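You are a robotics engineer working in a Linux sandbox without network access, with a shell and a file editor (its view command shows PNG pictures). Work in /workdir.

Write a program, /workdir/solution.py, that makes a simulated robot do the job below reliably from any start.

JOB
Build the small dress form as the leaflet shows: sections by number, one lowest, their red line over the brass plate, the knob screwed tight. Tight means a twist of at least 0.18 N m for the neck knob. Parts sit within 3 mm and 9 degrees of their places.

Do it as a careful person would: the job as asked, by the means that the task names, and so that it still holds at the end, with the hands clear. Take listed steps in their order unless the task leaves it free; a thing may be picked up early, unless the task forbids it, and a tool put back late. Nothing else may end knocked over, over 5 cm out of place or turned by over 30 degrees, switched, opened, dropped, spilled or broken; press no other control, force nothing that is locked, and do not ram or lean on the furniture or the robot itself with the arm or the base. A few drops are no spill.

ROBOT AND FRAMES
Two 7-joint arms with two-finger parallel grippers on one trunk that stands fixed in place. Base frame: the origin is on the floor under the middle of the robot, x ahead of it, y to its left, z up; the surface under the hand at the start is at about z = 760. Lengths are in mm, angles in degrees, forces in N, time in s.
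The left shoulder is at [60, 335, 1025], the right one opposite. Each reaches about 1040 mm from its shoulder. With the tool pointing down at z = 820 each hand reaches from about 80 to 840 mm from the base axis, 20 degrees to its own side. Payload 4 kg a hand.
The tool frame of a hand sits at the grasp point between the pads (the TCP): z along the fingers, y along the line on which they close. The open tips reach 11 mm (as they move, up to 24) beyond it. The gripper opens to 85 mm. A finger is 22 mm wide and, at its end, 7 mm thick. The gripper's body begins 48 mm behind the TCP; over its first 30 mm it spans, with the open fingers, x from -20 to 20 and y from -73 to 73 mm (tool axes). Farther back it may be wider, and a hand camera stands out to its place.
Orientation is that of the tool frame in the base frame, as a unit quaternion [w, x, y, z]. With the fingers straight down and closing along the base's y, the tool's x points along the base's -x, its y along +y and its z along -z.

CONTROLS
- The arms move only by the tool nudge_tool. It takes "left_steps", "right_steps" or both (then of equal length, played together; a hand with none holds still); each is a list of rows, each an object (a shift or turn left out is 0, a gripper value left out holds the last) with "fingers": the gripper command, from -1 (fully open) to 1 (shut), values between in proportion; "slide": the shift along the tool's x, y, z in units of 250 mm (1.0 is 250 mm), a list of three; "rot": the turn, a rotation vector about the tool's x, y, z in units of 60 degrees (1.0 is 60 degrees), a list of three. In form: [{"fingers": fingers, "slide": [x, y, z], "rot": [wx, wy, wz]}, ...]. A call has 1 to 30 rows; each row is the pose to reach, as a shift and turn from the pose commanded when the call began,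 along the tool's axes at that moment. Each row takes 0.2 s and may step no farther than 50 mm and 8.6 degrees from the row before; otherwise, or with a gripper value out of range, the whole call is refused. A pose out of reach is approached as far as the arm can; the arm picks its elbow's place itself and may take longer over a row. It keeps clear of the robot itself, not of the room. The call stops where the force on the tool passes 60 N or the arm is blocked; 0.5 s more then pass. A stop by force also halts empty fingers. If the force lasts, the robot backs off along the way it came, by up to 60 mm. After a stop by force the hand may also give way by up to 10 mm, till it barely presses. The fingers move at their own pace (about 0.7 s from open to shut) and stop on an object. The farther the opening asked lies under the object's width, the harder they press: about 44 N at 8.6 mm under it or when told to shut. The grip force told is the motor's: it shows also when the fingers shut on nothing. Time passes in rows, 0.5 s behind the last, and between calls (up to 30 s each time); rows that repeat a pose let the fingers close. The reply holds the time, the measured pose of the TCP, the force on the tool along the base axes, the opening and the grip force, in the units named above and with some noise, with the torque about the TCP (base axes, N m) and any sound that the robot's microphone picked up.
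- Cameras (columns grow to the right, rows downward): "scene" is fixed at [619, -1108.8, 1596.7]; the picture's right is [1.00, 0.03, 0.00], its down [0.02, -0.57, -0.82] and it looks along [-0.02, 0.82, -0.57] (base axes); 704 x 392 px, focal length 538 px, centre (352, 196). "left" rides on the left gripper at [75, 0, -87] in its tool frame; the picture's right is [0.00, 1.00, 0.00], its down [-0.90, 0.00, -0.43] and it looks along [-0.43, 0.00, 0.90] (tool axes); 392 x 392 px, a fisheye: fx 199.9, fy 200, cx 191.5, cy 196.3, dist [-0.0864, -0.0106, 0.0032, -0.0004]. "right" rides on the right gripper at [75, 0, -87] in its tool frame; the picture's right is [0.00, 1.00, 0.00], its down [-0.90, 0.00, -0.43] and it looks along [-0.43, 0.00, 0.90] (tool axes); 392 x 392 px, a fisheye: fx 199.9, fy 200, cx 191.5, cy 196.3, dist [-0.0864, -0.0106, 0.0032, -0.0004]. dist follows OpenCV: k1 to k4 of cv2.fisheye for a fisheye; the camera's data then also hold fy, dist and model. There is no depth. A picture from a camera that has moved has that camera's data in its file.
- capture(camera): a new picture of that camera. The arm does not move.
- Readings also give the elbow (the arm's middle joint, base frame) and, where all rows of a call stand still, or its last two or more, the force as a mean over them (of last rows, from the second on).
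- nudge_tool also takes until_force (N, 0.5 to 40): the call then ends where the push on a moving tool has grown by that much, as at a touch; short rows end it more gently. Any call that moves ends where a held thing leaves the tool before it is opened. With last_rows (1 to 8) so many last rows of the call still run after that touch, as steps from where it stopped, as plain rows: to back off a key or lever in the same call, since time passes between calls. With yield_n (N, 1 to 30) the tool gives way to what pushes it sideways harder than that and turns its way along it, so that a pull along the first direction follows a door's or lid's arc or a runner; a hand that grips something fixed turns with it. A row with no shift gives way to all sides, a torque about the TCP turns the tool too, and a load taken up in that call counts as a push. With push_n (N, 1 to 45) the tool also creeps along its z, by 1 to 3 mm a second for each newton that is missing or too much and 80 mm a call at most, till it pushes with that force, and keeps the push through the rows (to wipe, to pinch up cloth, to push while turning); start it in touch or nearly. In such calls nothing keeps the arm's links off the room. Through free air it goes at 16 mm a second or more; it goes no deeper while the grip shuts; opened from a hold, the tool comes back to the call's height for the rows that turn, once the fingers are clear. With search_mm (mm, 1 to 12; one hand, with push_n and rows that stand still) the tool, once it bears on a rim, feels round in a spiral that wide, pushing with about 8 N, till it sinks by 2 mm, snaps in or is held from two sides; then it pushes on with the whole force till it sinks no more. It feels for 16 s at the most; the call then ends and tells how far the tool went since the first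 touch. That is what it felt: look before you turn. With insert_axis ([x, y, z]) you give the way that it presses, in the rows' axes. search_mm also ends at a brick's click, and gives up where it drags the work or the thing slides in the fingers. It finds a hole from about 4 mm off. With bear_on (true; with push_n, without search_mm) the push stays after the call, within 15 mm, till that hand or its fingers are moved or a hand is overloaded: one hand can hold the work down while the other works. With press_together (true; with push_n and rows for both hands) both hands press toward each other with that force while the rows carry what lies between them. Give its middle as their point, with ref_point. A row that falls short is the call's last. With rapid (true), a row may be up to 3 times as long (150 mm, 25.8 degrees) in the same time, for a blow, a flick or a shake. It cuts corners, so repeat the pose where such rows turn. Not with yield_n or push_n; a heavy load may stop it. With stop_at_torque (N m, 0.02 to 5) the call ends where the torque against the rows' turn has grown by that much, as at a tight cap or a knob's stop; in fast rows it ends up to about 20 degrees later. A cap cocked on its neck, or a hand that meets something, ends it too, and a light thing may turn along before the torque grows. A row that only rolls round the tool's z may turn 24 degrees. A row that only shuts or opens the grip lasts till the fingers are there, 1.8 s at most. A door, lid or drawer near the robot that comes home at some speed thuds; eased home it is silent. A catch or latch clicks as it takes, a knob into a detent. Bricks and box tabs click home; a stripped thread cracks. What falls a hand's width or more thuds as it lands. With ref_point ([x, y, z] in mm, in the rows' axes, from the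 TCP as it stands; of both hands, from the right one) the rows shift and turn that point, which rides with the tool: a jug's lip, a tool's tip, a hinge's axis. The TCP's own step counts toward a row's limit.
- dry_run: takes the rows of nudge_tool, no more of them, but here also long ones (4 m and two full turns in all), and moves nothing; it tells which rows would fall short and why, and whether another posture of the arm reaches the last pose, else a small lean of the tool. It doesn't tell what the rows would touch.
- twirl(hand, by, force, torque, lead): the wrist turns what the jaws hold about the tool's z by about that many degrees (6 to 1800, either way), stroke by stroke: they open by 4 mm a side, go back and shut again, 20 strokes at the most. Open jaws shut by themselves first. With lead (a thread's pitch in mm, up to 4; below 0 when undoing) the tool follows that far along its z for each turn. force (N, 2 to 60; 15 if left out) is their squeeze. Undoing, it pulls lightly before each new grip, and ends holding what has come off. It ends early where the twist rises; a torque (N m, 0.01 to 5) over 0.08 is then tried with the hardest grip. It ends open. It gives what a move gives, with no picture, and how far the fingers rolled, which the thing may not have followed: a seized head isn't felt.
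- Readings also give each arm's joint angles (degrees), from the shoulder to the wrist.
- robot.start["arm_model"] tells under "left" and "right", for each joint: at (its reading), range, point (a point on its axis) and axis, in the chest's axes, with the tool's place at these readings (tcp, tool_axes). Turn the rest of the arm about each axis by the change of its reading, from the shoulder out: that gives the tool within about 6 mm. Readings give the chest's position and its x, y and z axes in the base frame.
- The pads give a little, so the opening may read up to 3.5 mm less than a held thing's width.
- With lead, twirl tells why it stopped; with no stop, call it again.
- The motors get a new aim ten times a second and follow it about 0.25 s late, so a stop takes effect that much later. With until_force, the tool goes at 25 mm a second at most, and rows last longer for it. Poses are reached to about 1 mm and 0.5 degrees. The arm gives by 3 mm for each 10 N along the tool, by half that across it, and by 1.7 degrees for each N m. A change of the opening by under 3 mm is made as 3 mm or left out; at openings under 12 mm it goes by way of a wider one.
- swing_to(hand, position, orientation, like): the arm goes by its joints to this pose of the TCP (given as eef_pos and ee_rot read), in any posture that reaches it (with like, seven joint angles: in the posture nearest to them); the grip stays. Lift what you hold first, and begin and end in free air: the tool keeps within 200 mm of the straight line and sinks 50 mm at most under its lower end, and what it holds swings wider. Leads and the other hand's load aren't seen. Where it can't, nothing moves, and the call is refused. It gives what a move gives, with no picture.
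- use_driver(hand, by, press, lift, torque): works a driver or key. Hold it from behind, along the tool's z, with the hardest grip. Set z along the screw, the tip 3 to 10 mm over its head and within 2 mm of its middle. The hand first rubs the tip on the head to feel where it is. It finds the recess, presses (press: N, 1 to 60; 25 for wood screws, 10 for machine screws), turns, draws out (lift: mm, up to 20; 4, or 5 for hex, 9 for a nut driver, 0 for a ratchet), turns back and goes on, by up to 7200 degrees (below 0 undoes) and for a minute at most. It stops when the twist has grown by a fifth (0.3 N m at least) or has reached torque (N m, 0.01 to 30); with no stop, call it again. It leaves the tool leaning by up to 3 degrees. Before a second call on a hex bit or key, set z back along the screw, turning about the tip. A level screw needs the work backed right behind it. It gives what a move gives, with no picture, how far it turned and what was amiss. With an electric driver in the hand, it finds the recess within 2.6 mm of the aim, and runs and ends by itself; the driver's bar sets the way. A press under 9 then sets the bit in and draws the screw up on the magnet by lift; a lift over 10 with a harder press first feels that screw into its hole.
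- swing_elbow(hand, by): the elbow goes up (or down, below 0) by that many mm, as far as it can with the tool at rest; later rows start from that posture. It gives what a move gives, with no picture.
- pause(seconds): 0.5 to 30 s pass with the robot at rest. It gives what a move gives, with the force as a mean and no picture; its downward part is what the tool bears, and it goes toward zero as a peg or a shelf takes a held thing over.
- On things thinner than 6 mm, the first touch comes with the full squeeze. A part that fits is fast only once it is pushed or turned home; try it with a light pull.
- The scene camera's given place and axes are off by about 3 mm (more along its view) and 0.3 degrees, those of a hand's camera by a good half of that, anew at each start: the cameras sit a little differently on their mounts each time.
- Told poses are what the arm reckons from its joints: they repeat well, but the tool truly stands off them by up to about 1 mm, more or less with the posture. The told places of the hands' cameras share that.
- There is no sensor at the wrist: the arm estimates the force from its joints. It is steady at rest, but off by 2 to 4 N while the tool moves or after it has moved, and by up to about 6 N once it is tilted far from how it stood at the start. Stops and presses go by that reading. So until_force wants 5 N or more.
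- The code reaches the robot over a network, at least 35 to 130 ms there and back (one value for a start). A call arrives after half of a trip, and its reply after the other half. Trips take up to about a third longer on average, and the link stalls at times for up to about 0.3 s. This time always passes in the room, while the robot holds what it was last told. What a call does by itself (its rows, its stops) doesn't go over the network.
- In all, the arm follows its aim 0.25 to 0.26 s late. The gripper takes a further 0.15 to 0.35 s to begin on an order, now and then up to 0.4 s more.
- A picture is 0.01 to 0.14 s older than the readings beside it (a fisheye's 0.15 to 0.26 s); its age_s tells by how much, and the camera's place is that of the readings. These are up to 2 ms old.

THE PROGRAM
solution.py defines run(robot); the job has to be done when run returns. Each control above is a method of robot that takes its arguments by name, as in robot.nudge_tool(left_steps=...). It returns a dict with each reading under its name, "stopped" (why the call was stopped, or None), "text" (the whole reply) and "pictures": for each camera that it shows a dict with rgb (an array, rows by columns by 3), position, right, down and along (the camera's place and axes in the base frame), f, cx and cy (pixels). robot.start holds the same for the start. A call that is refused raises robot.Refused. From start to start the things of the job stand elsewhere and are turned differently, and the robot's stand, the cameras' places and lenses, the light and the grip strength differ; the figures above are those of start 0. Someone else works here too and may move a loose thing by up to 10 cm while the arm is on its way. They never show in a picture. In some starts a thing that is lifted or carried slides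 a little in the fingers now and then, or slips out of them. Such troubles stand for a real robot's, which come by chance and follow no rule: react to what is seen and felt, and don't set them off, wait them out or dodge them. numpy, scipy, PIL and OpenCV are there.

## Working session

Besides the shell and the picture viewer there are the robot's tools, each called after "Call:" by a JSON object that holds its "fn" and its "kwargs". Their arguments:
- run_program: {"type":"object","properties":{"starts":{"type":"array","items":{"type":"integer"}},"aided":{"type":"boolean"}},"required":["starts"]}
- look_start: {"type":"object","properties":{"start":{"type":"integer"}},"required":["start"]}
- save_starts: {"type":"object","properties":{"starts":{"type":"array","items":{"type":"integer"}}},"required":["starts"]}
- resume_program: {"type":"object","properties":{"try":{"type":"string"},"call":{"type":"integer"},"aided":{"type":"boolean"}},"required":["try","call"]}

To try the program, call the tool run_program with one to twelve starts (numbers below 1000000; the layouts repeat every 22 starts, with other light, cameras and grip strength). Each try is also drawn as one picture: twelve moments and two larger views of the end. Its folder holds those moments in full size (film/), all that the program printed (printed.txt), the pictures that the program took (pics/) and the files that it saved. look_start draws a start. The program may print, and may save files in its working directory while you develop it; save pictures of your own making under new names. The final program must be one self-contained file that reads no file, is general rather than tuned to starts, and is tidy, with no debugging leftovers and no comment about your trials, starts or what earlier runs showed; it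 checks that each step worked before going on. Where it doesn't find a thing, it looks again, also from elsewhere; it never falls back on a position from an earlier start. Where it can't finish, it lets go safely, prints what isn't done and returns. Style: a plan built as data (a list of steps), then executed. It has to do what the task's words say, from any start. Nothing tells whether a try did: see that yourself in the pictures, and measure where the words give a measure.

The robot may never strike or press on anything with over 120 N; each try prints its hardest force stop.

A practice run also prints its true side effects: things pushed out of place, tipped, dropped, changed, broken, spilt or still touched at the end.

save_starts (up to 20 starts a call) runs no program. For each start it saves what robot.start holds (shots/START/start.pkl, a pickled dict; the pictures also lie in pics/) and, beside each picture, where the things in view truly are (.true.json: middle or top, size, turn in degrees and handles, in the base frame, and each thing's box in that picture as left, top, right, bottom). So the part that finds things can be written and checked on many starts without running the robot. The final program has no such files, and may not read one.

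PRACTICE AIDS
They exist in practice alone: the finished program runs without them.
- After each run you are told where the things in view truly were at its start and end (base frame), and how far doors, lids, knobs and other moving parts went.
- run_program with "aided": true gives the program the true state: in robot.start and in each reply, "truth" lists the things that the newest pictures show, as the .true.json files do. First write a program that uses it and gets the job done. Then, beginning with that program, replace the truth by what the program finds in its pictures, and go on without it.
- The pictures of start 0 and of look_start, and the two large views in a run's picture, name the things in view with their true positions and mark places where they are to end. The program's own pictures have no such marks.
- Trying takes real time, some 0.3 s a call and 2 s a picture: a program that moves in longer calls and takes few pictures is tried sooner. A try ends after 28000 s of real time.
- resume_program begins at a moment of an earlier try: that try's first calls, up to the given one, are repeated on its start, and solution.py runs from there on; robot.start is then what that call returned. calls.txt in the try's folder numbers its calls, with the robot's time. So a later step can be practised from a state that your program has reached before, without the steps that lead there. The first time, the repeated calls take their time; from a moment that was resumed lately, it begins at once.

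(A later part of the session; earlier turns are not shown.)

```bash
cd /workdir && ls && cat mk.sh && wc -l src/* && cat src/a_base.py
```

```text
mk.sh
pics
runs
shots
solution.py
src
start0
tools
view
#!/bin/bash
# mk.sh [clean|dev|quiet] [extra files]
cd /workdir; mode=$1; shift
python3 - "$mode" "$@" <<'P'
import sys,glob
s='\n\n\n'.join(open(f).read().strip('\n') for f in sorted(glob.glob('src/[a-z]_*.py')))+'\n'
if sys.argv[1]!='clean': s+='DEV_AFTER=%s\n'%(sys.argv[1]=='dev')+open('tools/dev.py').read()
for f in sys.argv[2:]: s+=open(f).read()
open('solution.py','w').write(s); compile(s,'solution.py','exec')
P
  220 src/a_base.py
  109 src/b_arm.py
  334 src/c_plan.py
  156 src/d_hand.py
  381 src/e_see.py
  128 src/f_eyes.py
  287 src/g_job.py
 1615 total
"""Builds the small dress form: pole, spacer, seven sections, neck and knob.

Lengths are in mm, angles in degrees, forces in N.  Poses are 4 x 4 matrices in the base frame.
"""
from collections import namedtuple
from functools import lru_cache
from itertools import product

import cv2
import numpy as np
from scipy import ndimage, optimize
from scipy.sparse.csgraph import dijkstra
from scipy.spatial import Delaunay
from scipy.spatial.transform import Rotation

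# ---------------------------------------------------------------- the job and its things

Shape = namedtuple("Shape", "length width height")
SHAPES = {
    "foot": Shape(128, 128, 34), "block": Shape(90, 90, 34), "pole": Shape(246, 10, 10),
    "spacer": Shape(40, 40, 20), "hem": Shape(88, 57, 24), "hip": Shape(88, 58, 24),
    "belly": Shape(83, 54, 22), "waist": Shape(67, 46, 22), "rib": Shape(73, 51, 22),
    "bust": Shape(83, 56, 26), "shoulder": Shape(89, 49, 26), "neck": Shape(29, 29, 20),
    "knob": Shape(28, 28, 30), "leaflet": Shape(420, 193, 265),
}
SECTIONS = ("hem", "hip", "belly", "waist", "rib", "bust", "shoulder")
STACK = ("spacer",) + SECTIONS + ("neck",)
ROUND = ("spacer", "neck")
BULGE = {"bust": 3.0}         # how far the middle of a part's outline is in front of its hole

TABLE = 760.0
SOCKET_TOP = TABLE + 34       # the foot's boss
POLE_MIDDLE = TABLE + 132     # of the pole when it is seated
COLLAR_TOP = TABLE + 38       # the stack begins here
STUD_TIP = TABLE + 255
COLLAR_AT = -96.0             # along the pole, from its middle
POLE_SLOPE = 2.7              # a lying pole is propped up by its collar
LEAFLET_LEAN = 135.0          # how far the board's top is behind its lower edge
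SIDES = ("left", "right")


class Trouble(Exception):
    """A step did not work."""


def seat_height(name):
    """Height of a part's underside in the finished form."""
    below = STACK[:STACK.index(name)] if name in STACK else STACK
    return COLLAR_TOP + sum(SHAPES[part].height for part in below)


# ---------------------------------------------------------------- poses

X, Y, Z = np.eye(3)


def turn(axis, degrees):
    """Rotation matrices about one unit axis by any array of angles."""
    a = np.radians(degrees)[..., None, None]
    k = np.cross(np.eye(3), axis)
    return np.eye(3) + np.sin(a) * k + (1 - np.cos(a)) * (k @ k)


def frame(rotation, position):
    pose = np.zeros(np.shape(rotation)[:-2] + (4, 4))
    pose[..., :3, :3], pose[..., :3, 3], pose[..., 3, 3] = rotation, position, 1
    return pose


def shifted(pose, by):
    return frame(pose[:3, :3], pose[:3, 3] + by)


def swivelled(pose, degrees, about):
    """The pose turned about the vertical through a point."""
    spin = turn(Z, degrees)
    return frame(spin @ pose[:3, :3], about + spin @ (pose[:3, 3] - about))


def placed(pose, points):
    return points @ pose[..., :3, :3].swapaxes(-1, -2) + pose[..., None, :3, 3]


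def direction(heading):
    return turn(Z, heading)[..., 0]


def heading_of(vector):
    return np.degrees(np.arctan2(vector[1], vector[0]))


def wrapped(angle, period=360):
    return (angle + period / 2) % period - period / 2


def leaning(heading, tilt):
    """Tool axes with the fingers leaning from straight down toward a heading, camera in front."""
    return turn(Z, heading) @ turn(Y, -tilt) @ np.diag([1.0, -1.0, -1.0])


def lean_of(pose):
    """Heading and tilt of a tool whose fingers close along a level line."""
    heading = heading_of(pose[:3, 1]) + 90
    return heading, np.degrees(np.arctan2(pose[:3, 2] @ direction(heading), -pose[2, 2]))


def between(start, end, step, angle):
    """Poses along the straight way from start (left out) to end."""
    shift = end[:3, 3] - start[:3, 3]
    spin = Rotation.from_matrix(start[:3, :3].T @ end[:3, :3]).as_rotvec()
    count = int(np.ceil(max(np.linalg.norm(shift) / step, np.degrees(np.linalg.norm(spin)) / angle, 1)))
    share = np.arange(1, count + 1)[:, None] / count
    return frame(start[:3, :3] @ Rotation.from_rotvec(share * spin).as_matrix(), start[:3, 3] + share * shift)


def traced(poses, step, angle):
    """The first pose, and poses along straight ways through the others."""
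    legs = [between(a, b, step, angle) for a, b in zip(poses, poses[1:])]
    return np.concatenate([poses[0][None]] + legs)


def lying_pose(name, place):
    """Pose of a thing at a place (x, y, yaw) on the table; these may be arrays.

    A part's origin is the middle of its underside, with its red line toward -y.
    The pole's origin is its middle, with z toward its stud, which is also where its yaw points.
    """
    x, y, yaw = place
    origin = np.multiply.outer(x, X) + np.multiply.outer(y, Y) + TABLE * Z
    if name == "pole":
        return frame(turn(Z, yaw) @ turn(Y, 90 + POLE_SLOPE), origin + 10.5 * Z)
    return frame(turn(Z, yaw), origin)


def place_of(name, pose):
    return np.append(pose[:2, 3], heading_of(pose[:3, 2 if name == "pole" else 0]))


# ---------------------------------------------------------------- shapes to keep apart

def solid(x, y, yaw, length, width, top, rounding=None, slope=0.0):
    """An upright prism with rounded corners that stands on the table; its top may rise across its width."""
    radius = width / 2 if rounding is None else rounding
    return (x, y, *direction(yaw)[:2], length / 2 - radius, width / 2 - radius, radius, top, slope)


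def solids_of(name, place):
    x, y, yaw = place
    length, width, height = SHAPES[name]
    along, across = direction(yaw), direction(yaw + 90)
    if name == "foot":
        return [solid(x, y, 0, length, width, TABLE + 20), solid(x, y, 0, 44, 44, SOCKET_TOP)]
    if name == "pole":
        collar = place[:2] + COLLAR_AT * along[:2]
        return [solid(x, y, yaw, length, 14, TABLE + 21), solid(*collar, yaw + 90, 30, 6, TABLE + 30)]
    if name == "leaflet":
        face = place[:2] - (width - LEAFLET_LEAN) / 2 * across[:2]
        return [solid(*face, yaw, length + 10, LEAFLET_LEAN + 6, TABLE + height / 2 + 8, 5, height / LEAFLET_LEAN),
                solid(*(face + width / 2 * across[:2]), yaw, length + 10, width - LEAFLET_LEAN, TABLE + height + 10, 5)]
    return [solid(x, y, yaw, length, width, TABLE + height, 3 if name == "block" else None)]


def clearance(points, solids):
    """Distance of each point from the nearest solid."""
    least = np.full(points.shape[:-1], 1e3)
    for x, y, cos, sin, half_x, half_y, radius, top, slope in solids:
        low = points[..., 2] < top + slope * half_y + 100
        dx, dy, z = (points[low] - (x, y, 0)).T
        across = cos * dy - sin * dx
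        u, v = np.abs(cos * dx + sin * dy) - half_x, np.abs(across) - half_y
        side = np.hypot(np.maximum(u, 0), np.maximum(v, 0)) + np.minimum(np.maximum(u, v), 0) - radius
        over = np.maximum((z - top - slope * across) / np.hypot(1, slope), z - top - slope * (half_y + radius))
        least[low] = np.minimum(least[low], np.maximum(side, over))
    return least


def box_points(*spans, spacing=16):
    """Points on the faces of a box."""
    axes = [np.linspace(low, high, int(np.ceil(abs(high - low) / spacing)) + 1) for low, high in spans]
    grid = np.stack(np.meshgrid(*axes, indexing="ij"), -1)
    outer = np.ones(grid.shape[:3], bool)
    outer[1:-1, 1:-1, 1:-1] = False
    return grid[outer]


def ring_points(length, width, levels, count=14):
    ring = direction(np.arange(count) * 360 / count) * (length / 2, width / 2, 0)
    return np.concatenate([ring + level * Z for level in levels])


def tip_reach(gap):
    """How far the finger tips reach beyond the TCP."""
    return np.interp(gap, (0, 25, 40, 55, 70, 85), (23.9, 23.8, 22.4, 20, 16.3, 11))


@lru_cache(maxsize=None)
def hand_points(gap):
    """Points on the hand with this opening, in the tool frame."""
    tip, pad = tip_reach(gap), gap / 2
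    finger = np.concatenate([
        box_points((-11, 11), (pad, pad + 7.5), (tip - 24, tip), spacing=12),
        box_points((-14, 14), (pad, pad + 22), (tip - 56, tip - 36), spacing=28),
        box_points((-20, 20), (20, min(pad + 42, 73)), (-78, -48), spacing=30)])
    return np.concatenate([
        finger, finger * (1, -1, 1),
        ring_points(92, 92, (-90, -125, -160, -200, -240)),
        box_points((-60, -40), (-16, 16), (-115, -80), spacing=20),
        box_points((63, 95), (-14, 14), (-118, -80), spacing=20),
        box_points((55, 80), (-45, 45), (-165, -137), spacing=30)])


def part_points(name):
    """Points on a part, in its own frame."""
    length, width, height = SHAPES[name]
    if name == "pole":
        return np.concatenate([ring_points(12, 12, np.linspace(-length / 2, length / 2, 14), 4),
                               ring_points(30, 30, [COLLAR_AT], 8)])
    return ring_points(length, width, (0, height))
```

```bash
cd /workdir && cat src/b_arm.py src/c_plan.py
```

```text
# ---------------------------------------------------------------- arm kinematics

class Arm:
    """Kinematics of one arm, from the model that the robot gives."""

    LINK_RADIUS = 50
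    LEVERS = np.radians([750, 800, 500, 620, 300, 320, 120])    # hand travel for one degree of each joint

    def __init__(self, model, chest):
        self.points, self.axes = np.array(model["point"]) + chest, np.array(model["axis"])
        self.axes /= np.linalg.norm(self.axes, axis=1, keepdims=True)
        self.at, self.limits = np.array(model["at"]), np.array(model["range"])
        self.tool = frame(Rotation.from_matrix(np.transpose(model["tool_axes"])).as_matrix(), model["tcp"] + chest)
        self.shoulder = np.append(self.points[0, :2], self.points[1, 2])
        chain = np.vstack([self.points[[1, 3, 5]], self.tool[:3, 3]])
        self.lengths = np.linalg.norm(np.diff(chain, axis=0), axis=1)
        self.signs, rotation = np.ones(7), np.eye(3)
        for i, axis in enumerate((Z, Y, Z, Y, Z, Y, Z)):
            self.signs[i] = np.sign(rotation @ axis @ self.axes[i])
            rotation = rotation @ turn(axis, self.signs[i] * self.at[i])
        self.flange = rotation.T @ self.tool[:3, :3]

    def forward(self, joints):
        """Tool poses, joint points and joint axes for rows of joint angles."""
        moved = np.broadcast_to(np.eye(4), (len(joints), 4, 4))
        points, axes = [], []
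        for point, axis, angle in zip(self.points, self.axes, (joints - self.at).T):
            points.append(moved[:, :3, :3] @ point + moved[:, :3, 3])
            axes.append(moved[:, :3, :3] @ axis)
            spin = turn(axis, angle)
            moved = moved @ frame(spin, point - spin @ point)
        return moved @ self.tool, np.stack(points, 1), np.stack(axes, 1)

    def link_points(self, joints):
        """Tool poses, and points along the middle of the links."""
        tool, points, _ = self.forward(joints)
        shoulder, elbow, wrist = points[:, 1], points[:, 3], points[:, 5]
        upper = [shoulder + share * (elbow - shoulder) for share in (0.5, 0.67, 0.83)]
        lower = [elbow + share * (wrist - elbow) for share in np.linspace(0, 1, 7)]
        return tool, np.stack(upper + lower + [wrist + 50 * tool[:, :3, 2]], 1)

    def approach(self, joints, pose):
        """One least-motion step toward a pose, as the robot takes it.  Also tells the miss before it."""
        tool, points, axes = self.forward(joints)
        jacobian = np.concatenate([np.cross(axes, tool[:, None, :3, 3] - points) / 1000, axes], 2)
        spin = (pose[:3, :3] @ tool[:, :3, :3].swapaxes(1, 2))
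        spin = (spin - spin.swapaxes(1, 2))[:, (2, 0, 1), (1, 2, 0)] / 2
        miss = np.concatenate([(pose[:3, 3] - tool[:, :3, 3]) / 1000, spin], 1)
        weights = np.linalg.solve(jacobian.swapaxes(1, 2) @ jacobian + 1e-5 * np.eye(6), miss[..., None])
        return joints + np.degrees(jacobian @ weights)[..., 0], 1000 * np.linalg.norm(miss, axis=1)

    def follow(self, joints, poses):
        """Joint angles (pose by posture by joint) along the poses, and which postures get through."""
        track, through = [], np.ones(len(joints), bool)
        for pose in poses:
            for _ in range(3):
                joints, miss = self.approach(joints, pose)
            through &= (miss < 2) & (self.room(joints).min(1) > 7)
            track.append(joints)
        return np.array(track), through

    def room(self, joints):
        return np.minimum(joints - self.limits[:, 0], self.limits[:, 1] - joints)

    def reaches(self, poses):
        """Whether the wrist can be where each of the poses needs it."""
        wrists = poses[:, :3, 3] - self.lengths[2] * poses[:, :3, 2]
        distance = np.linalg.norm(wrists - self.shoulder, axis=1)
        return 260 < distance.min() and distance.max() < self.lengths[:2].sum() - 7

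    def postures(self, pose):
        """Joint angles that come close to a pose, with the elbow up at several swivels."""
        upper, fore, hand = self.lengths
        wrist = pose[:3, 3] - hand * pose[:3, 2] - self.shoulder
        distance = np.linalg.norm(wrist)
        along = wrist / distance
        up = Z - along[2] * along
        up /= np.linalg.norm(up)
        out = np.cross(up, along) * np.sign(self.shoulder[1])
        foot = (upper ** 2 - fore ** 2 + distance ** 2) / (2 * distance)
        swivel = np.radians(np.arange(-36, 73, 12))[:, None]
        elbow = foot * along + np.sqrt(upper ** 2 - foot ** 2) * (np.cos(swivel) * up + np.sin(swivel) * out)

        def aim(vectors, sign):
            first = np.degrees(np.arctan2(sign * vectors[:, 1], sign * vectors[:, 0]))
            second = sign * np.degrees(np.arccos(np.clip(vectors[:, 2], -1, 1)))
            return first, second, turn(Z, first) @ turn(Y, second)

        found = []
        for shoulder_sign, wrist_sign in product((1, -1), repeat=2):
            q1, q2, arm = aim(elbow / upper, shoulder_sign)
            q3, q4, bend = aim(np.einsum("nji,nj->ni", arm, (wrist - elbow) / fore), 1)
            rest = (arm @ bend).swapaxes(1, 2) @ pose[:3, :3] @ self.flange.T
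            q5, q6, _ = aim(rest[:, :, 2], wrist_sign)
            q7 = np.degrees(np.arctan2(wrist_sign * rest[:, 2, 1], -wrist_sign * rest[:, 2, 0]))
            found.append(np.stack([q1, q2, q3, q4, q5, q6, q7], 1) * self.signs)
        found = np.concatenate(found)
        return found[(self.room(found).min(1) > 5) & (np.abs(found[:, [0, 2]]).max(1) < 115)]

    def strain(self, joints):
        """Cost of a posture, in seconds of travel that are worth spending to avoid it."""
        near_limit = np.clip(1 - self.room(joints) / (40, 30, 40, 15, 40, 30, 30), 0, None)
        return 6 * (near_limit ** 2).sum(-1) + ((joints[..., [0, 2, 4]] / (60, 50, 110)) ** 2).sum(-1)


def swing_time(start, end):
    return np.abs(start - end).max(-1) / 19


# ---------------------------------------------------------------- planning

Grasp = namedtuple("Grasp", "pose held width opening final")    # held: the part's pose in the tool frame
Visit = namedtuple("Visit", "poses entry exit cost")            # straight moves, and the postures that allow them
Move = namedtuple("Move", "kind name side grasp pick target place cost")

HOVER = 70              # height of the hand over a grasp, before and after it
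THREADING_TILT = 55     # leaves a part's hole free of the gripper and its camera
SPARE_OPENING = 18
PARK = (320, 520, 1120)
CAMERA = np.array([75.0, 0, -87])       # in the tool frame


def low_hand(point, heading, tilt, gap):
    """Tool pose with upright pads whose middle is over a point and whose lowest corner is as high as it."""
    sin, cos = np.sin(np.radians(tilt)), np.cos(np.radians(tilt))
    return frame(leaning(heading, tilt),
                 point - 12 * sin * direction(heading) + (tip_reach(gap) * cos + 11 * abs(sin)) * Z)


def grasps(name, place, for_dragging=False):
    """Ways to take a thing from the table.  Those called final also serve to mount it."""
    x, y, yaw = place
    width, pose = SHAPES[name].width, lying_pose(name, place)
    if for_dragging:
        ways = [(*way, False) for way in product((-68, -119, 95), (0, 180), (0, 25, 45))]
        ways += [(COLLAR_AT, *way, False) for way in product((90, -90), (30, 45))]
    elif name == "pole":
        ways = [(*way, way[0] == -10) for way in product((-10, -42, 22), (0, 180), (0, -20, 20, 35, 50))]
    elif name == "knob":
        ways = [(0, *way, way[1] < 40) for way in product(range(0, 360, 20), (0, 15, 25, 45))]
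    else:
        offsets = (0, 180) if name in SECTIONS else range(0, 360, 20)
        ways = [(0, *way, way[1] == THREADING_TILT) for way in product(offsets, (THREADING_TILT, 0, 25, 42))]
    for along, offset, tilt, final in ways:
        point = np.array([x, y, TABLE + (22 if along == COLLAR_AT else 2.5)])
        point += turn(Z, yaw) @ (along, -BULGE.get(name, 0), 0)
        tool = low_hand(point, yaw + offset, tilt, width)
        on_collar = name == "pole" and clearance(placed(tool, hand_points(width)), solids_of(name, place)[1:]).min() < 4
        if along == COLLAR_AT or not on_collar:
            gap = 4 if along == COLLAR_AT else width
            yield Grasp(tool, np.linalg.inv(tool) @ pose, gap, gap + SPARE_OPENING, final)


class Planner:
    """Finds grasps, postures and ways among the things on the table."""

    def __init__(self, start):
        chest = np.array(start["chest position"], float)
        self.arms = {side: Arm(start["arm_model"][side], chest) for side in SIDES}
        self.places = {}        # name: (x, y, yaw) of what lies on the table
        self.built = []         # what is on the foot
        self.known_table = []   # points where something has stood
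        self.unknown = [solid(1000, 0, 0, 850, 1800, TABLE + SHAPES["leaflet"].height, 5)]    # till the leaflet is found
        self.random = np.random.default_rng(0)

    def solids(self, side=None, without=()):
        """What has to be kept clear of; for an arm, that includes the other arm's parking space."""
        solids = [solid(0, 0, 0, 140, 140, 2000)] + ([] if "leaflet" in self.places else self.unknown)
        if side:
            other = -np.sign(self.arms[side].shoulder[1])
            solids += [solid(60, other * 330, 0, 130, 130, 2000), solid(190, other * 470, other * 30, 520, 200, 2000)]
        for name, place in self.places.items():
            if name not in without:
                solids += solids_of(name, place)
        if self.built and "form" not in without:
            x, y, yaw = self.places["foot"]
            solids.append(solid(x, y, 0, 14, 14, STUD_TIP))
            for name in self.built[1:]:
                length, width, height = SHAPES[name]
                solids.append(solid(x, y, yaw, length, width, seat_height(name) + height))
        return solids

    def visit(self, side, poses, opening, without=(), joints=None):
        """The postures in which the hand can go straight through these poses, or None."""
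        arm, way = self.arms[side], traced(poses, 30, 10)
        if not arm.reaches(way):
            return None
        hand = placed(way, hand_points(opening))
        if hand[..., 2].min() < TABLE + 0.5 or clearance(hand, self.solids(side, without)).min() < 4:
            return None
        joints = arm.postures(way[0]) if joints is None else joints[None]
        if not len(joints):
            return None
        track, good = arm.follow(joints, way)
        links = arm.link_points(track.reshape(-1, 7))[1].reshape(*track.shape[:2], -1, 3)
        free = np.minimum(clearance(links, self.solids(side)), links[..., 2] - TABLE)
        good &= free.min((0, 2)) > arm.LINK_RADIUS + 25
        if not good.any():
            return None
        return Visit(poses, track[0, good], track[-1, good], arm.strain(track[:, good]).max(0))

    def freedom(self, side, joints, points, solids):
        """For each posture, how far the links and the points (tool frame) are from the table and the solids."""
        arm = self.arms[side]
        tool, links = arm.link_points(joints)
        hand = placed(tool, points)
        return np.minimum(np.minimum(clearance(hand, solids), hand[..., 2] - TABLE - 20).min(1),
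                          np.minimum(clearance(links, solids), links[..., 2] - TABLE).min(1) - arm.LINK_RADIUS)

    def glide(self, side, joints, start, onward, points):
        """Poses that carry a load, as low and as level as may be, to the first of the onward poses; or None."""
        arm, solids = self.arms[side], self.solids(side)
        first, last = start[:3, 3], onward[0][:3, 3]
        (heading, tilt), (last_heading, last_tilt) = lean_of(start), lean_of(onward[0])
        spin, rise = wrapped(last_heading - heading), (last[2] - first[2]) * Z
        gates = [last - 100 * direction(last_heading + angle) for angle in (0, -50, 50, -100, 100)] if rise[2] > 90 else []
        gates.sort(key=lambda gate: np.linalg.norm(gate - first))
        routes = [([first, gate - rise, gate, last], 1) for gate in gates] + [([first, last], 1)]
        routes += [([first, first + rise + lift * Z, last + lift * Z, last], 2) for lift in (0, 60)]
        for (corners, turned_at), angle in product(routes, (spin, spin - 360 * np.sign(spin))):
            poses = []
            for i, (a, b) in enumerate(zip(corners, corners[1:]), 1):
                turning = max(abs(angle), abs(last_tilt - tilt)) * (i == turned_at)
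                for share in np.linspace(0, 1, int(max(np.linalg.norm(b - a) / 30, turning / 5.5)) + 2)[1:]:
                    done = np.clip(i - turned_at + share, 0, 1)
                    poses.append(frame(leaning(heading + done * angle, tilt + done * (last_tilt - tilt)), a + share * (b - a)))
            whole = np.concatenate([poses, traced(onward, 30, 10)])
            if not arm.reaches(whole):
                continue
            track, through = arm.follow(joints[None], whole)
            track = track[:, 0]
            if through[0] and arm.room(track).min() > 12 and np.abs(np.diff(track, axis=0)).max() < 22:
                free = self.freedom(side, track[:len(poses)], points, solids)
                links = self.freedom(side, track, np.array([[0, 0, -150.0]]), solids)
                if free.min() > min(18, free[-1] - 2) and links.min() > 20:
                    return np.array(poses)
        return None

    def way(self, side, start, end, points):
        """Joint angles to swing through so that the links and the points (tool frame) stay clear, or None."""
        arm, solids = self.arms[side], self.solids(side)

        def free(joints):
            return self.freedom(side, joints, points, solids)

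        def passable(a, b):
            joints = np.linspace(a, b, int(np.abs(a - b) @ arm.LEVERS / 35) + 2)
            from_ends = np.abs(joints[:, None] - ends) @ arm.LEVERS
            needed = np.minimum(35, (at_ends - 3 + 0.1 * from_ends).min(1))
            return (free(joints) >= needed).all()

        def tightened(chain):
            for _, i in product(range(3), range(1, len(chain) - 1)):
                for share in (0.6, 0.25):
                    node = chain[i] + share * ((chain[i - 1] + chain[i + 1]) / 2 - chain[i])
                    if passable(chain[i - 1], node) and passable(node, chain[i + 1]):
                        chain[i] = node
                        break
            return list(chain[1:])

        ends = np.array([start, end])
        at_ends = np.minimum(free(ends), 35)
        if passable(start, end):
            return [end]
        raised = [arm.follow(joints[None], between(pose, shifted(pose, 320 * Z), 40, 10))[0][1::2, 0]
                  for joints, pose in zip(ends, arm.forward(ends)[0])]
        for spread in (12, 25, 50):
            nodes = start + self.random.random((150, 1)) * (end - start) + self.random.normal(0, spread, (150, 7))
            nodes = np.concatenate(raised + [nodes])
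            nodes = nodes[(free(nodes) > 40) & (arm.room(nodes).min(1) > 10)]
            nodes = np.concatenate([ends, nodes[:55]])
            cost = swing_time(nodes[:, None], nodes) + 1 + 0.1 * np.add.outer(*[arm.strain(nodes)] * 2)
            checked = set()
            for _ in range(120):
                toward_end = dijkstra(cost, indices=1, return_predecessors=True)[1]
                if toward_end[0] < 0:
                    break
                chain = [0]
                while chain[-1] != 1:
                    chain.append(toward_end[chain[-1]])
                for a, b in zip(chain, chain[1:]):
                    if (a, b) not in checked and not passable(nodes[a], nodes[b]):
                        cost[a, b] = cost[b, a] = 0
                        break
                    checked.add((a, b))
                else:
                    return tightened(nodes[chain])
        return None

    def lookouts(self, point, distance, turned):
        """Each arm and visit from which its camera looks down on a point."""
        for side, swivel, tilt in product(SIDES, (turned, turned - 35, turned + 35), (15, 30, 45, 60)):
            axes = leaning(heading_of(point - self.arms[side].shoulder) + swivel, tilt)
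            pose = frame(axes, point - axes @ (distance * turn(Y, -14) @ Z + CAMERA))
            visit = self.visit(side, [pose], 85)
            if visit and clearance(placed(pose, hand_points(85)), self.solids(side)).min() > 35:
                yield side, visit._replace(cost=visit.cost + tilt / 4)

    def table_visit(self, side, name, tool, opening, joints=None):
        above = shifted(tool, HOVER * Z)
        return self.visit(side, [above, tool, above], opening, [name], joints)

    def picks(self, name, place, final=False, for_dragging=False):
        """Each arm, grasp and visit with which the part can be picked up from this place."""
        for side, grasp in product(SIDES, grasps(name, place, for_dragging)):
            pick = (grasp.final or not final) and self.table_visit(side, name, grasp.pose, grasp.opening)
            if pick:
                yield side, grasp, pick

    def mountings(self, side, name, grasp):
        """The part's poses on the form that this grasp can bring it to, each with the hand's visit."""
        x, y, yaw = self.places["foot"]
        release = np.linalg.inv(grasp.held)
        if name == "knob":
            yaws = [heading_of((x, y) - self.arms[side].shoulder[:2]) - heading_of(release[:3, 0])]
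        else:
            yaws = [yaw] if name in SECTIONS else yaw + np.arange(4) * 90
        for yaw in yaws:
            target = frame(turn(Z, yaw), (x, y, POLE_MIDDLE if name == "pole" else seat_height(name)))
            tool = target @ release
            above = shifted(tool, (STUD_TIP + 35 - target[2, 3]) * Z)
            if name == "pole":
                if not -0.65 < tool[2, 2] < 0.1:
                    continue
                poses = [shifted(tool, HOVER * Z), tool, shifted(tool, -HOVER * tool[:3, 2])]
            elif name == "knob":
                poses = [above, tool] + [swivelled(tool, angle, target[:3, 3]) for angle in (25, 50, 0, -25, -50)]
            else:
                poses = [above, tool, above]
            visit = self.visit(side, poses, grasp.opening, without=["form", name])
            if visit:
                yield target, visit

    @staticmethod
    def joined(kind, name, side, grasp, pick, target, place, joints):
        """The move, with that posture for picking which suits the placing best."""
        cost = (swing_time(joints[side], pick.entry) + pick.cost)[:, None] + place.cost \
            + swing_time(pick.exit[:, None], place.entry)
        best = [cost.min(1).argmin()]
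        pick = Visit(pick.poses, pick.entry[best], pick.exit[best], pick.cost[best])
        return Move(kind, name, side, grasp, pick, target, place, cost.min())

    def mounting_moves(self, name, place, joints):
        for side, grasp, pick in self.picks(name, place, final=True):
            for target, visit in self.mountings(side, name, grasp):
                yield self.joined("mount", name, side, grasp, pick, target, visit, joints)

    def awkwardness(self, xy, yaw):
        """How far a place is from lying at a handy distance and in line with an arm."""
        offsets = [xy - arm.shoulder[:2] for arm in self.arms.values()]
        return min(abs(np.linalg.norm(offset) - 620) / 60 + abs(wrapped(yaw - heading_of(offset), 180)) / 30
                   for offset in offsets)

    def free_spots(self, name, away_from):
        """Places on the table, between the things, with room for this part; the handiest first."""
        table, solids = Delaunay(self.known_table), self.solids(without=[name])
        grid = np.stack(np.meshgrid(np.arange(300, 800, 35.0), np.arange(-450, 450, 35.0)), -1).reshape(-1, 2)
        grid = grid[table.find_simplex(grid) >= 0]
        if away_from:
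            grid = grid[np.linalg.norm(grid - self.places[away_from][:2], axis=1) > 200]
        spots = []
        for yaw in range(0, 360, 30):
            outlines = np.array([placed(lying_pose(name, (*xy, yaw)), part_points(name)) for xy in grid])
            for xy, outline, free in zip(grid, outlines, clearance(outlines, solids).min(1)):
                if free < 22 or name == "pole" and (table.find_simplex(outline[:, :2]) < 0).any():
                    continue
                far = np.linalg.norm(xy - self.places[name][:2]) / 250
                spots.append((self.awkwardness(xy, yaw) + far - min(free, 70) / 25, *xy, yaw))
        return [np.array(spot[1:]) for spot in sorted(spots)]

    def staging_moves(self, name, joints, away_from=None):
        """Moves that lay the part down where it can be taken for mounting."""
        picks = list(self.picks(name, self.places[name]))
        off_middle = [np.linalg.norm((grasp.pose[:2, 3] - self.places[name][:2])) for _, grasp, _ in picks]
        picks = [picks[i] for i in np.argsort(off_middle)[:8]]
        moves, useful = [], 0
        for spot in self.free_spots(name, away_from)[:300] if picks else ():
            target = lying_pose(name, spot)
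            later = min((move.cost for move in self.mounting_moves(name, spot, joints)), default=None)
            count = len(moves)
            for side, grasp, pick in picks if later else ():
                visit = self.table_visit(side, name, target @ np.linalg.inv(grasp.held), grasp.opening)
                if visit:
                    move = self.joined("stage", name, side, grasp, pick, target, visit, joints)
                    moves.append(move._replace(cost=move.cost + later + np.linalg.norm(grasp.held[:2, 3]) / 8))
            useful += len(moves) > count
            if useful == 6:
                break
        return moves

    def drags(self, side, tool):
        """Free ways over the table for the pole in this hand, as tool poses with the place reached; the best first."""
        place, solids, points = self.places["pole"], self.solids(without=["pole"]), part_points("pole")
        held = np.linalg.inv(tool) @ lying_pose("pole", place)
        least = min(clearance(placed(tool @ held, points), solids).min() - 1, 5)
        outward = direction(place[2]) * np.sign((tool[:2, 3] - place[:2]) @ direction(place[2])[:2])
        inward = heading_of(self.arms[side].shoulder - tool[:3, 3])
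        lifted, found = shifted(tool, 5 * Z), []
        for pull, swerve, length, angle in product((0, 30, 60), range(-90, 91, 30), (50, 100, 150), range(-48, 49, 16)):
            pulled = shifted(lifted, pull * outward)
            end = shifted(swivelled(pulled, angle, pulled[:3, 3]), length * direction(inward + swerve))
            poles = traced([lifted, pulled, end], 10, 3) @ held
            free = clearance(placed(poles, points), solids).min(1)
            if free.min() > least and free[-1] > 15:
                reached = np.append(poles[-1, :2, 3], place[2] + angle)
                cost = self.awkwardness(reached[:2], reached[2]) + (pull + length) / 100 - min(free[3:].min(), 20) / 8
                found.append((cost, [lifted, pulled, end, shifted(end, -5 * Z)], reached))
        return sorted(found, key=lambda drag: drag[0])

    def dragging_moves(self, joints):
        """Moves that draw a pole, which cannot be taken by its middle, to a place where it can."""
        for side, grasp, pick in self.picks("pole", self.places["pole"], for_dragging=True):
            for cost, poses, place in self.drags(side, grasp.pose)[:40]:
                way = [pick.poses[0], grasp.pose, *poses, shifted(poses[-1], HOVER * Z)]
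                visit = self.visit(side, way, grasp.opening, without=["pole"])
                if visit and any(self.picks("pole", place)):
                    cost = 5 * cost + (swing_time(joints[side], visit.entry) + visit.cost).min()
                    yield Move("drag", "pole", side, grasp, visit, lying_pose("pole", place), None, cost)
                    break

    def own_moves(self, name, joints, direct):
        moves = list(self.mounting_moves(name, self.places[name], joints)) if direct else []
        moves = moves or self.staging_moves(name, joints)
        if not moves and name == "pole":
            moves = list(self.dragging_moves(joints))
        return moves

    def clearing_moves(self, name, joints):
        """Moves that take another part out of this one's way."""
        distances = {other: np.linalg.norm(place[:2] - self.places[name][:2]) for other, place in self.places.items()
                     if other != name and other in STACK + ("knob",)}
        for other in sorted(distances, key=distances.get)[:4]:
            place = self.places.pop(other)
            helps = self.own_moves(name, joints, True)
            self.places[other] = place
            moves = helps and self.staging_moves(other, joints, away_from=name)
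            if moves:
                return moves
        return []

    def moves(self, name, joints, direct=True):
        """What can be done next for this part: mounting it, else moving it, else moving a neighbour."""
        return self.own_moves(name, joints, direct) or self.clearing_moves(name, joints)
```

```bash
cd /workdir && cat src/d_hand.py
```

```text
# ---------------------------------------------------------------- one hand of the robot

class Hand:
    """Moves one arm and keeps its latest readings."""

    def __init__(self, robot, side, planner, readings):
        self.robot, self.side, self.planner, self.readings = robot, side, planner, readings
        self.arm = planner.arms[side]
        self.aim = self.pose        # the pose last commanded
        self.load = np.zeros((0, 3))
        self.parked = False

    @property
    def pose(self):
        w, x, y, z = self.readings[self.side + "_ee_rot"]
        return frame(Rotation.from_quat((x, y, z, w)).as_matrix(), self.readings[self.side + "_eef_pos"])

    @property
    def joints(self):
        return np.array(self.readings[self.side + "_joint angles"], float)

    @property
    def gap(self):
        return self.readings[self.side + "_finger_gap"]

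    @property
    def force(self):
        return np.array(self.readings[self.side + "_wrist_force"], float)

    @property
    def torque(self):
        return np.array(self.readings[self.side + "_ft_torque"], float)

    def miss(self, pose):
        return np.linalg.norm(self.pose[:3, 3] - pose[:3, 3])

    def call(self, control, **arguments):
        reply = getattr(self.robot, control)(**arguments)
        self.readings.update(reply)
        return reply

    def picture(self):
        return self.call("capture", camera=self.side)["pictures"][self.side]

    def through(self, poses, opening=None, **options):
        """Goes through poses, one row each.  Returns why it was stopped, or None."""
        stopped = None
        while len(poses) and not stopped:
            batch, poses = poses[:30], poses[30:]
            steps = np.linalg.inv(self.aim) @ batch
            turns = Rotation.from_matrix(steps[:, :3, :3]).as_rotvec(degrees=True)
            rows = [{"slide": (step[:3, 3] / 250).tolist(), "rot": (spin / 60).tolist()}
                    for step, spin in zip(steps, turns)]
            if opening is not None:
                rows[0]["fingers"] = float(np.clip(1 - opening / 42.6, -1, 1))
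            stopped = self.call("nudge_tool", **{self.side + "_steps": rows}, **options)["stopped"]
            arrived = self.miss(batch[-1]) < 8
            self.aim = batch[-1] if arrived and not stopped and "push_n" not in options else self.pose
        return stopped

    def go(self, pose, step=30, **options):
        """Goes straight to a pose."""
        return self.through(between(self.aim, pose, step, 7), **options)

    def pass_freely(self, poses, opening=None):
        """Goes through poses where nothing should be in the way."""
        stopped = self.through(poses, opening)
        if not stopped and 2 < self.miss(poses[-1]) < 20:
            self.aim = self.pose
            stopped = self.go(poses[-1])
        if stopped or self.miss(poses[-1]) > 4:
            raise Trouble(f"the {self.side} hand did not arrive: {stopped}")

    def go_freely(self, pose, step=30, opening=None):
        self.pass_freely(between(self.aim, pose, step, 7), opening)

    def feel(self, pose, force=7, step=5):
        """Goes slowly toward a pose till it touches something.  Tells whether it did."""
        return bool(self.go(pose, step, until_force=force))

    def grip(self, opening):
        self.through(np.array([self.aim] * 2), opening)

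    def swing(self, joints, pose=None):
        """Goes by the joints to a posture, in pieces whose arcs the robot accepts."""
        track = np.linspace(self.joints, joints, 9)
        arc = self.arm.forward(track)[0]
        pose = arc[-1] if pose is None else pose
        bulge = np.linalg.norm(arc[:, :3, 3] - np.linspace(arc[0, :3, 3], arc[-1, :3, 3], 9), axis=1).max()
        sag = min(arc[0, 2, 3], arc[-1, 2, 3]) - arc[:, 2, 3].min()
        if bulge < 130 and sag < 30:
            x, y, z, w = Rotation.from_matrix(pose[:3, :3]).as_quat().tolist()
            try:
                stopped = self.call("swing_to", hand=self.side, position=pose[:3, 3].tolist(),
                                    orientation=[w, x, y, z], like=joints.tolist())["stopped"]
            except self.robot.Refused:
                if np.abs(track[-1] - track[0]).max() < 20:
                    return self.go_freely(pose)
            else:
                self.aim = self.pose if stopped else pose
                if stopped:
                    raise Trouble(f"the {self.side} arm was stopped: {stopped}")
                return
        self.swing(track[4])
        self.swing(joints, pose)

    def travel(self, visit):
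        """Goes round everything to the first pose of a visit."""
        self.parked = False
        points = np.concatenate([hand_points(int(self.gap)), self.load])
        poses = self.planner.glide(self.side, self.joints, self.aim, visit.poses, points) if len(self.load) else None
        if poses is not None:
            return self.pass_freely(poses)
        for i in np.argsort(swing_time(self.joints, visit.entry) + visit.cost)[:4]:
            way = self.planner.way(self.side, self.joints, visit.entry[i], points)
            if way:
                for joints in way[:-1]:
                    self.swing(joints)
                return self.swing(way[-1], visit.poses[0])
        raise Trouble(f"no free way for the {self.side} arm")

    def park(self):
        if not self.parked:
            sign = np.sign(self.arm.shoulder[1])
            pose = frame(leaning(20 * sign, 0), np.multiply(PARK, (1, sign, 1)))
            self.travel(self.planner.visit(self.side, [pose], 85))
            self.parked = True


class Hands(dict):
    """Both hands.  One works at a time, while the other is parked."""

    def __init__(self, robot, planner):
        readings = dict(robot.start)
        super().__init__({side: Hand(robot, side, planner, readings) for side in SIDES})

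    @property
    def joints(self):
        return {side: hand.joints for side, hand in self.items()}

    def change_cost(self, side):
        return 5 * sum(not hand.parked for hand in self.values() if hand.side != side)

    def effort(self, side, visit):
        return (swing_time(self[side].joints, visit.entry) + visit.cost).min() + self.change_cost(side)

    def ready(self, side):
        for hand in self.values():
            if hand.side != side:
                hand.park()
        return self[side]

    def lift(self):
        for hand in self.values():
            if hand.pose[2, 3] < PARK[2] - 30:
                hand.go_freely(shifted(hand.aim, (PARK[2] - 20 - hand.aim[2, 3]) * Z))
```

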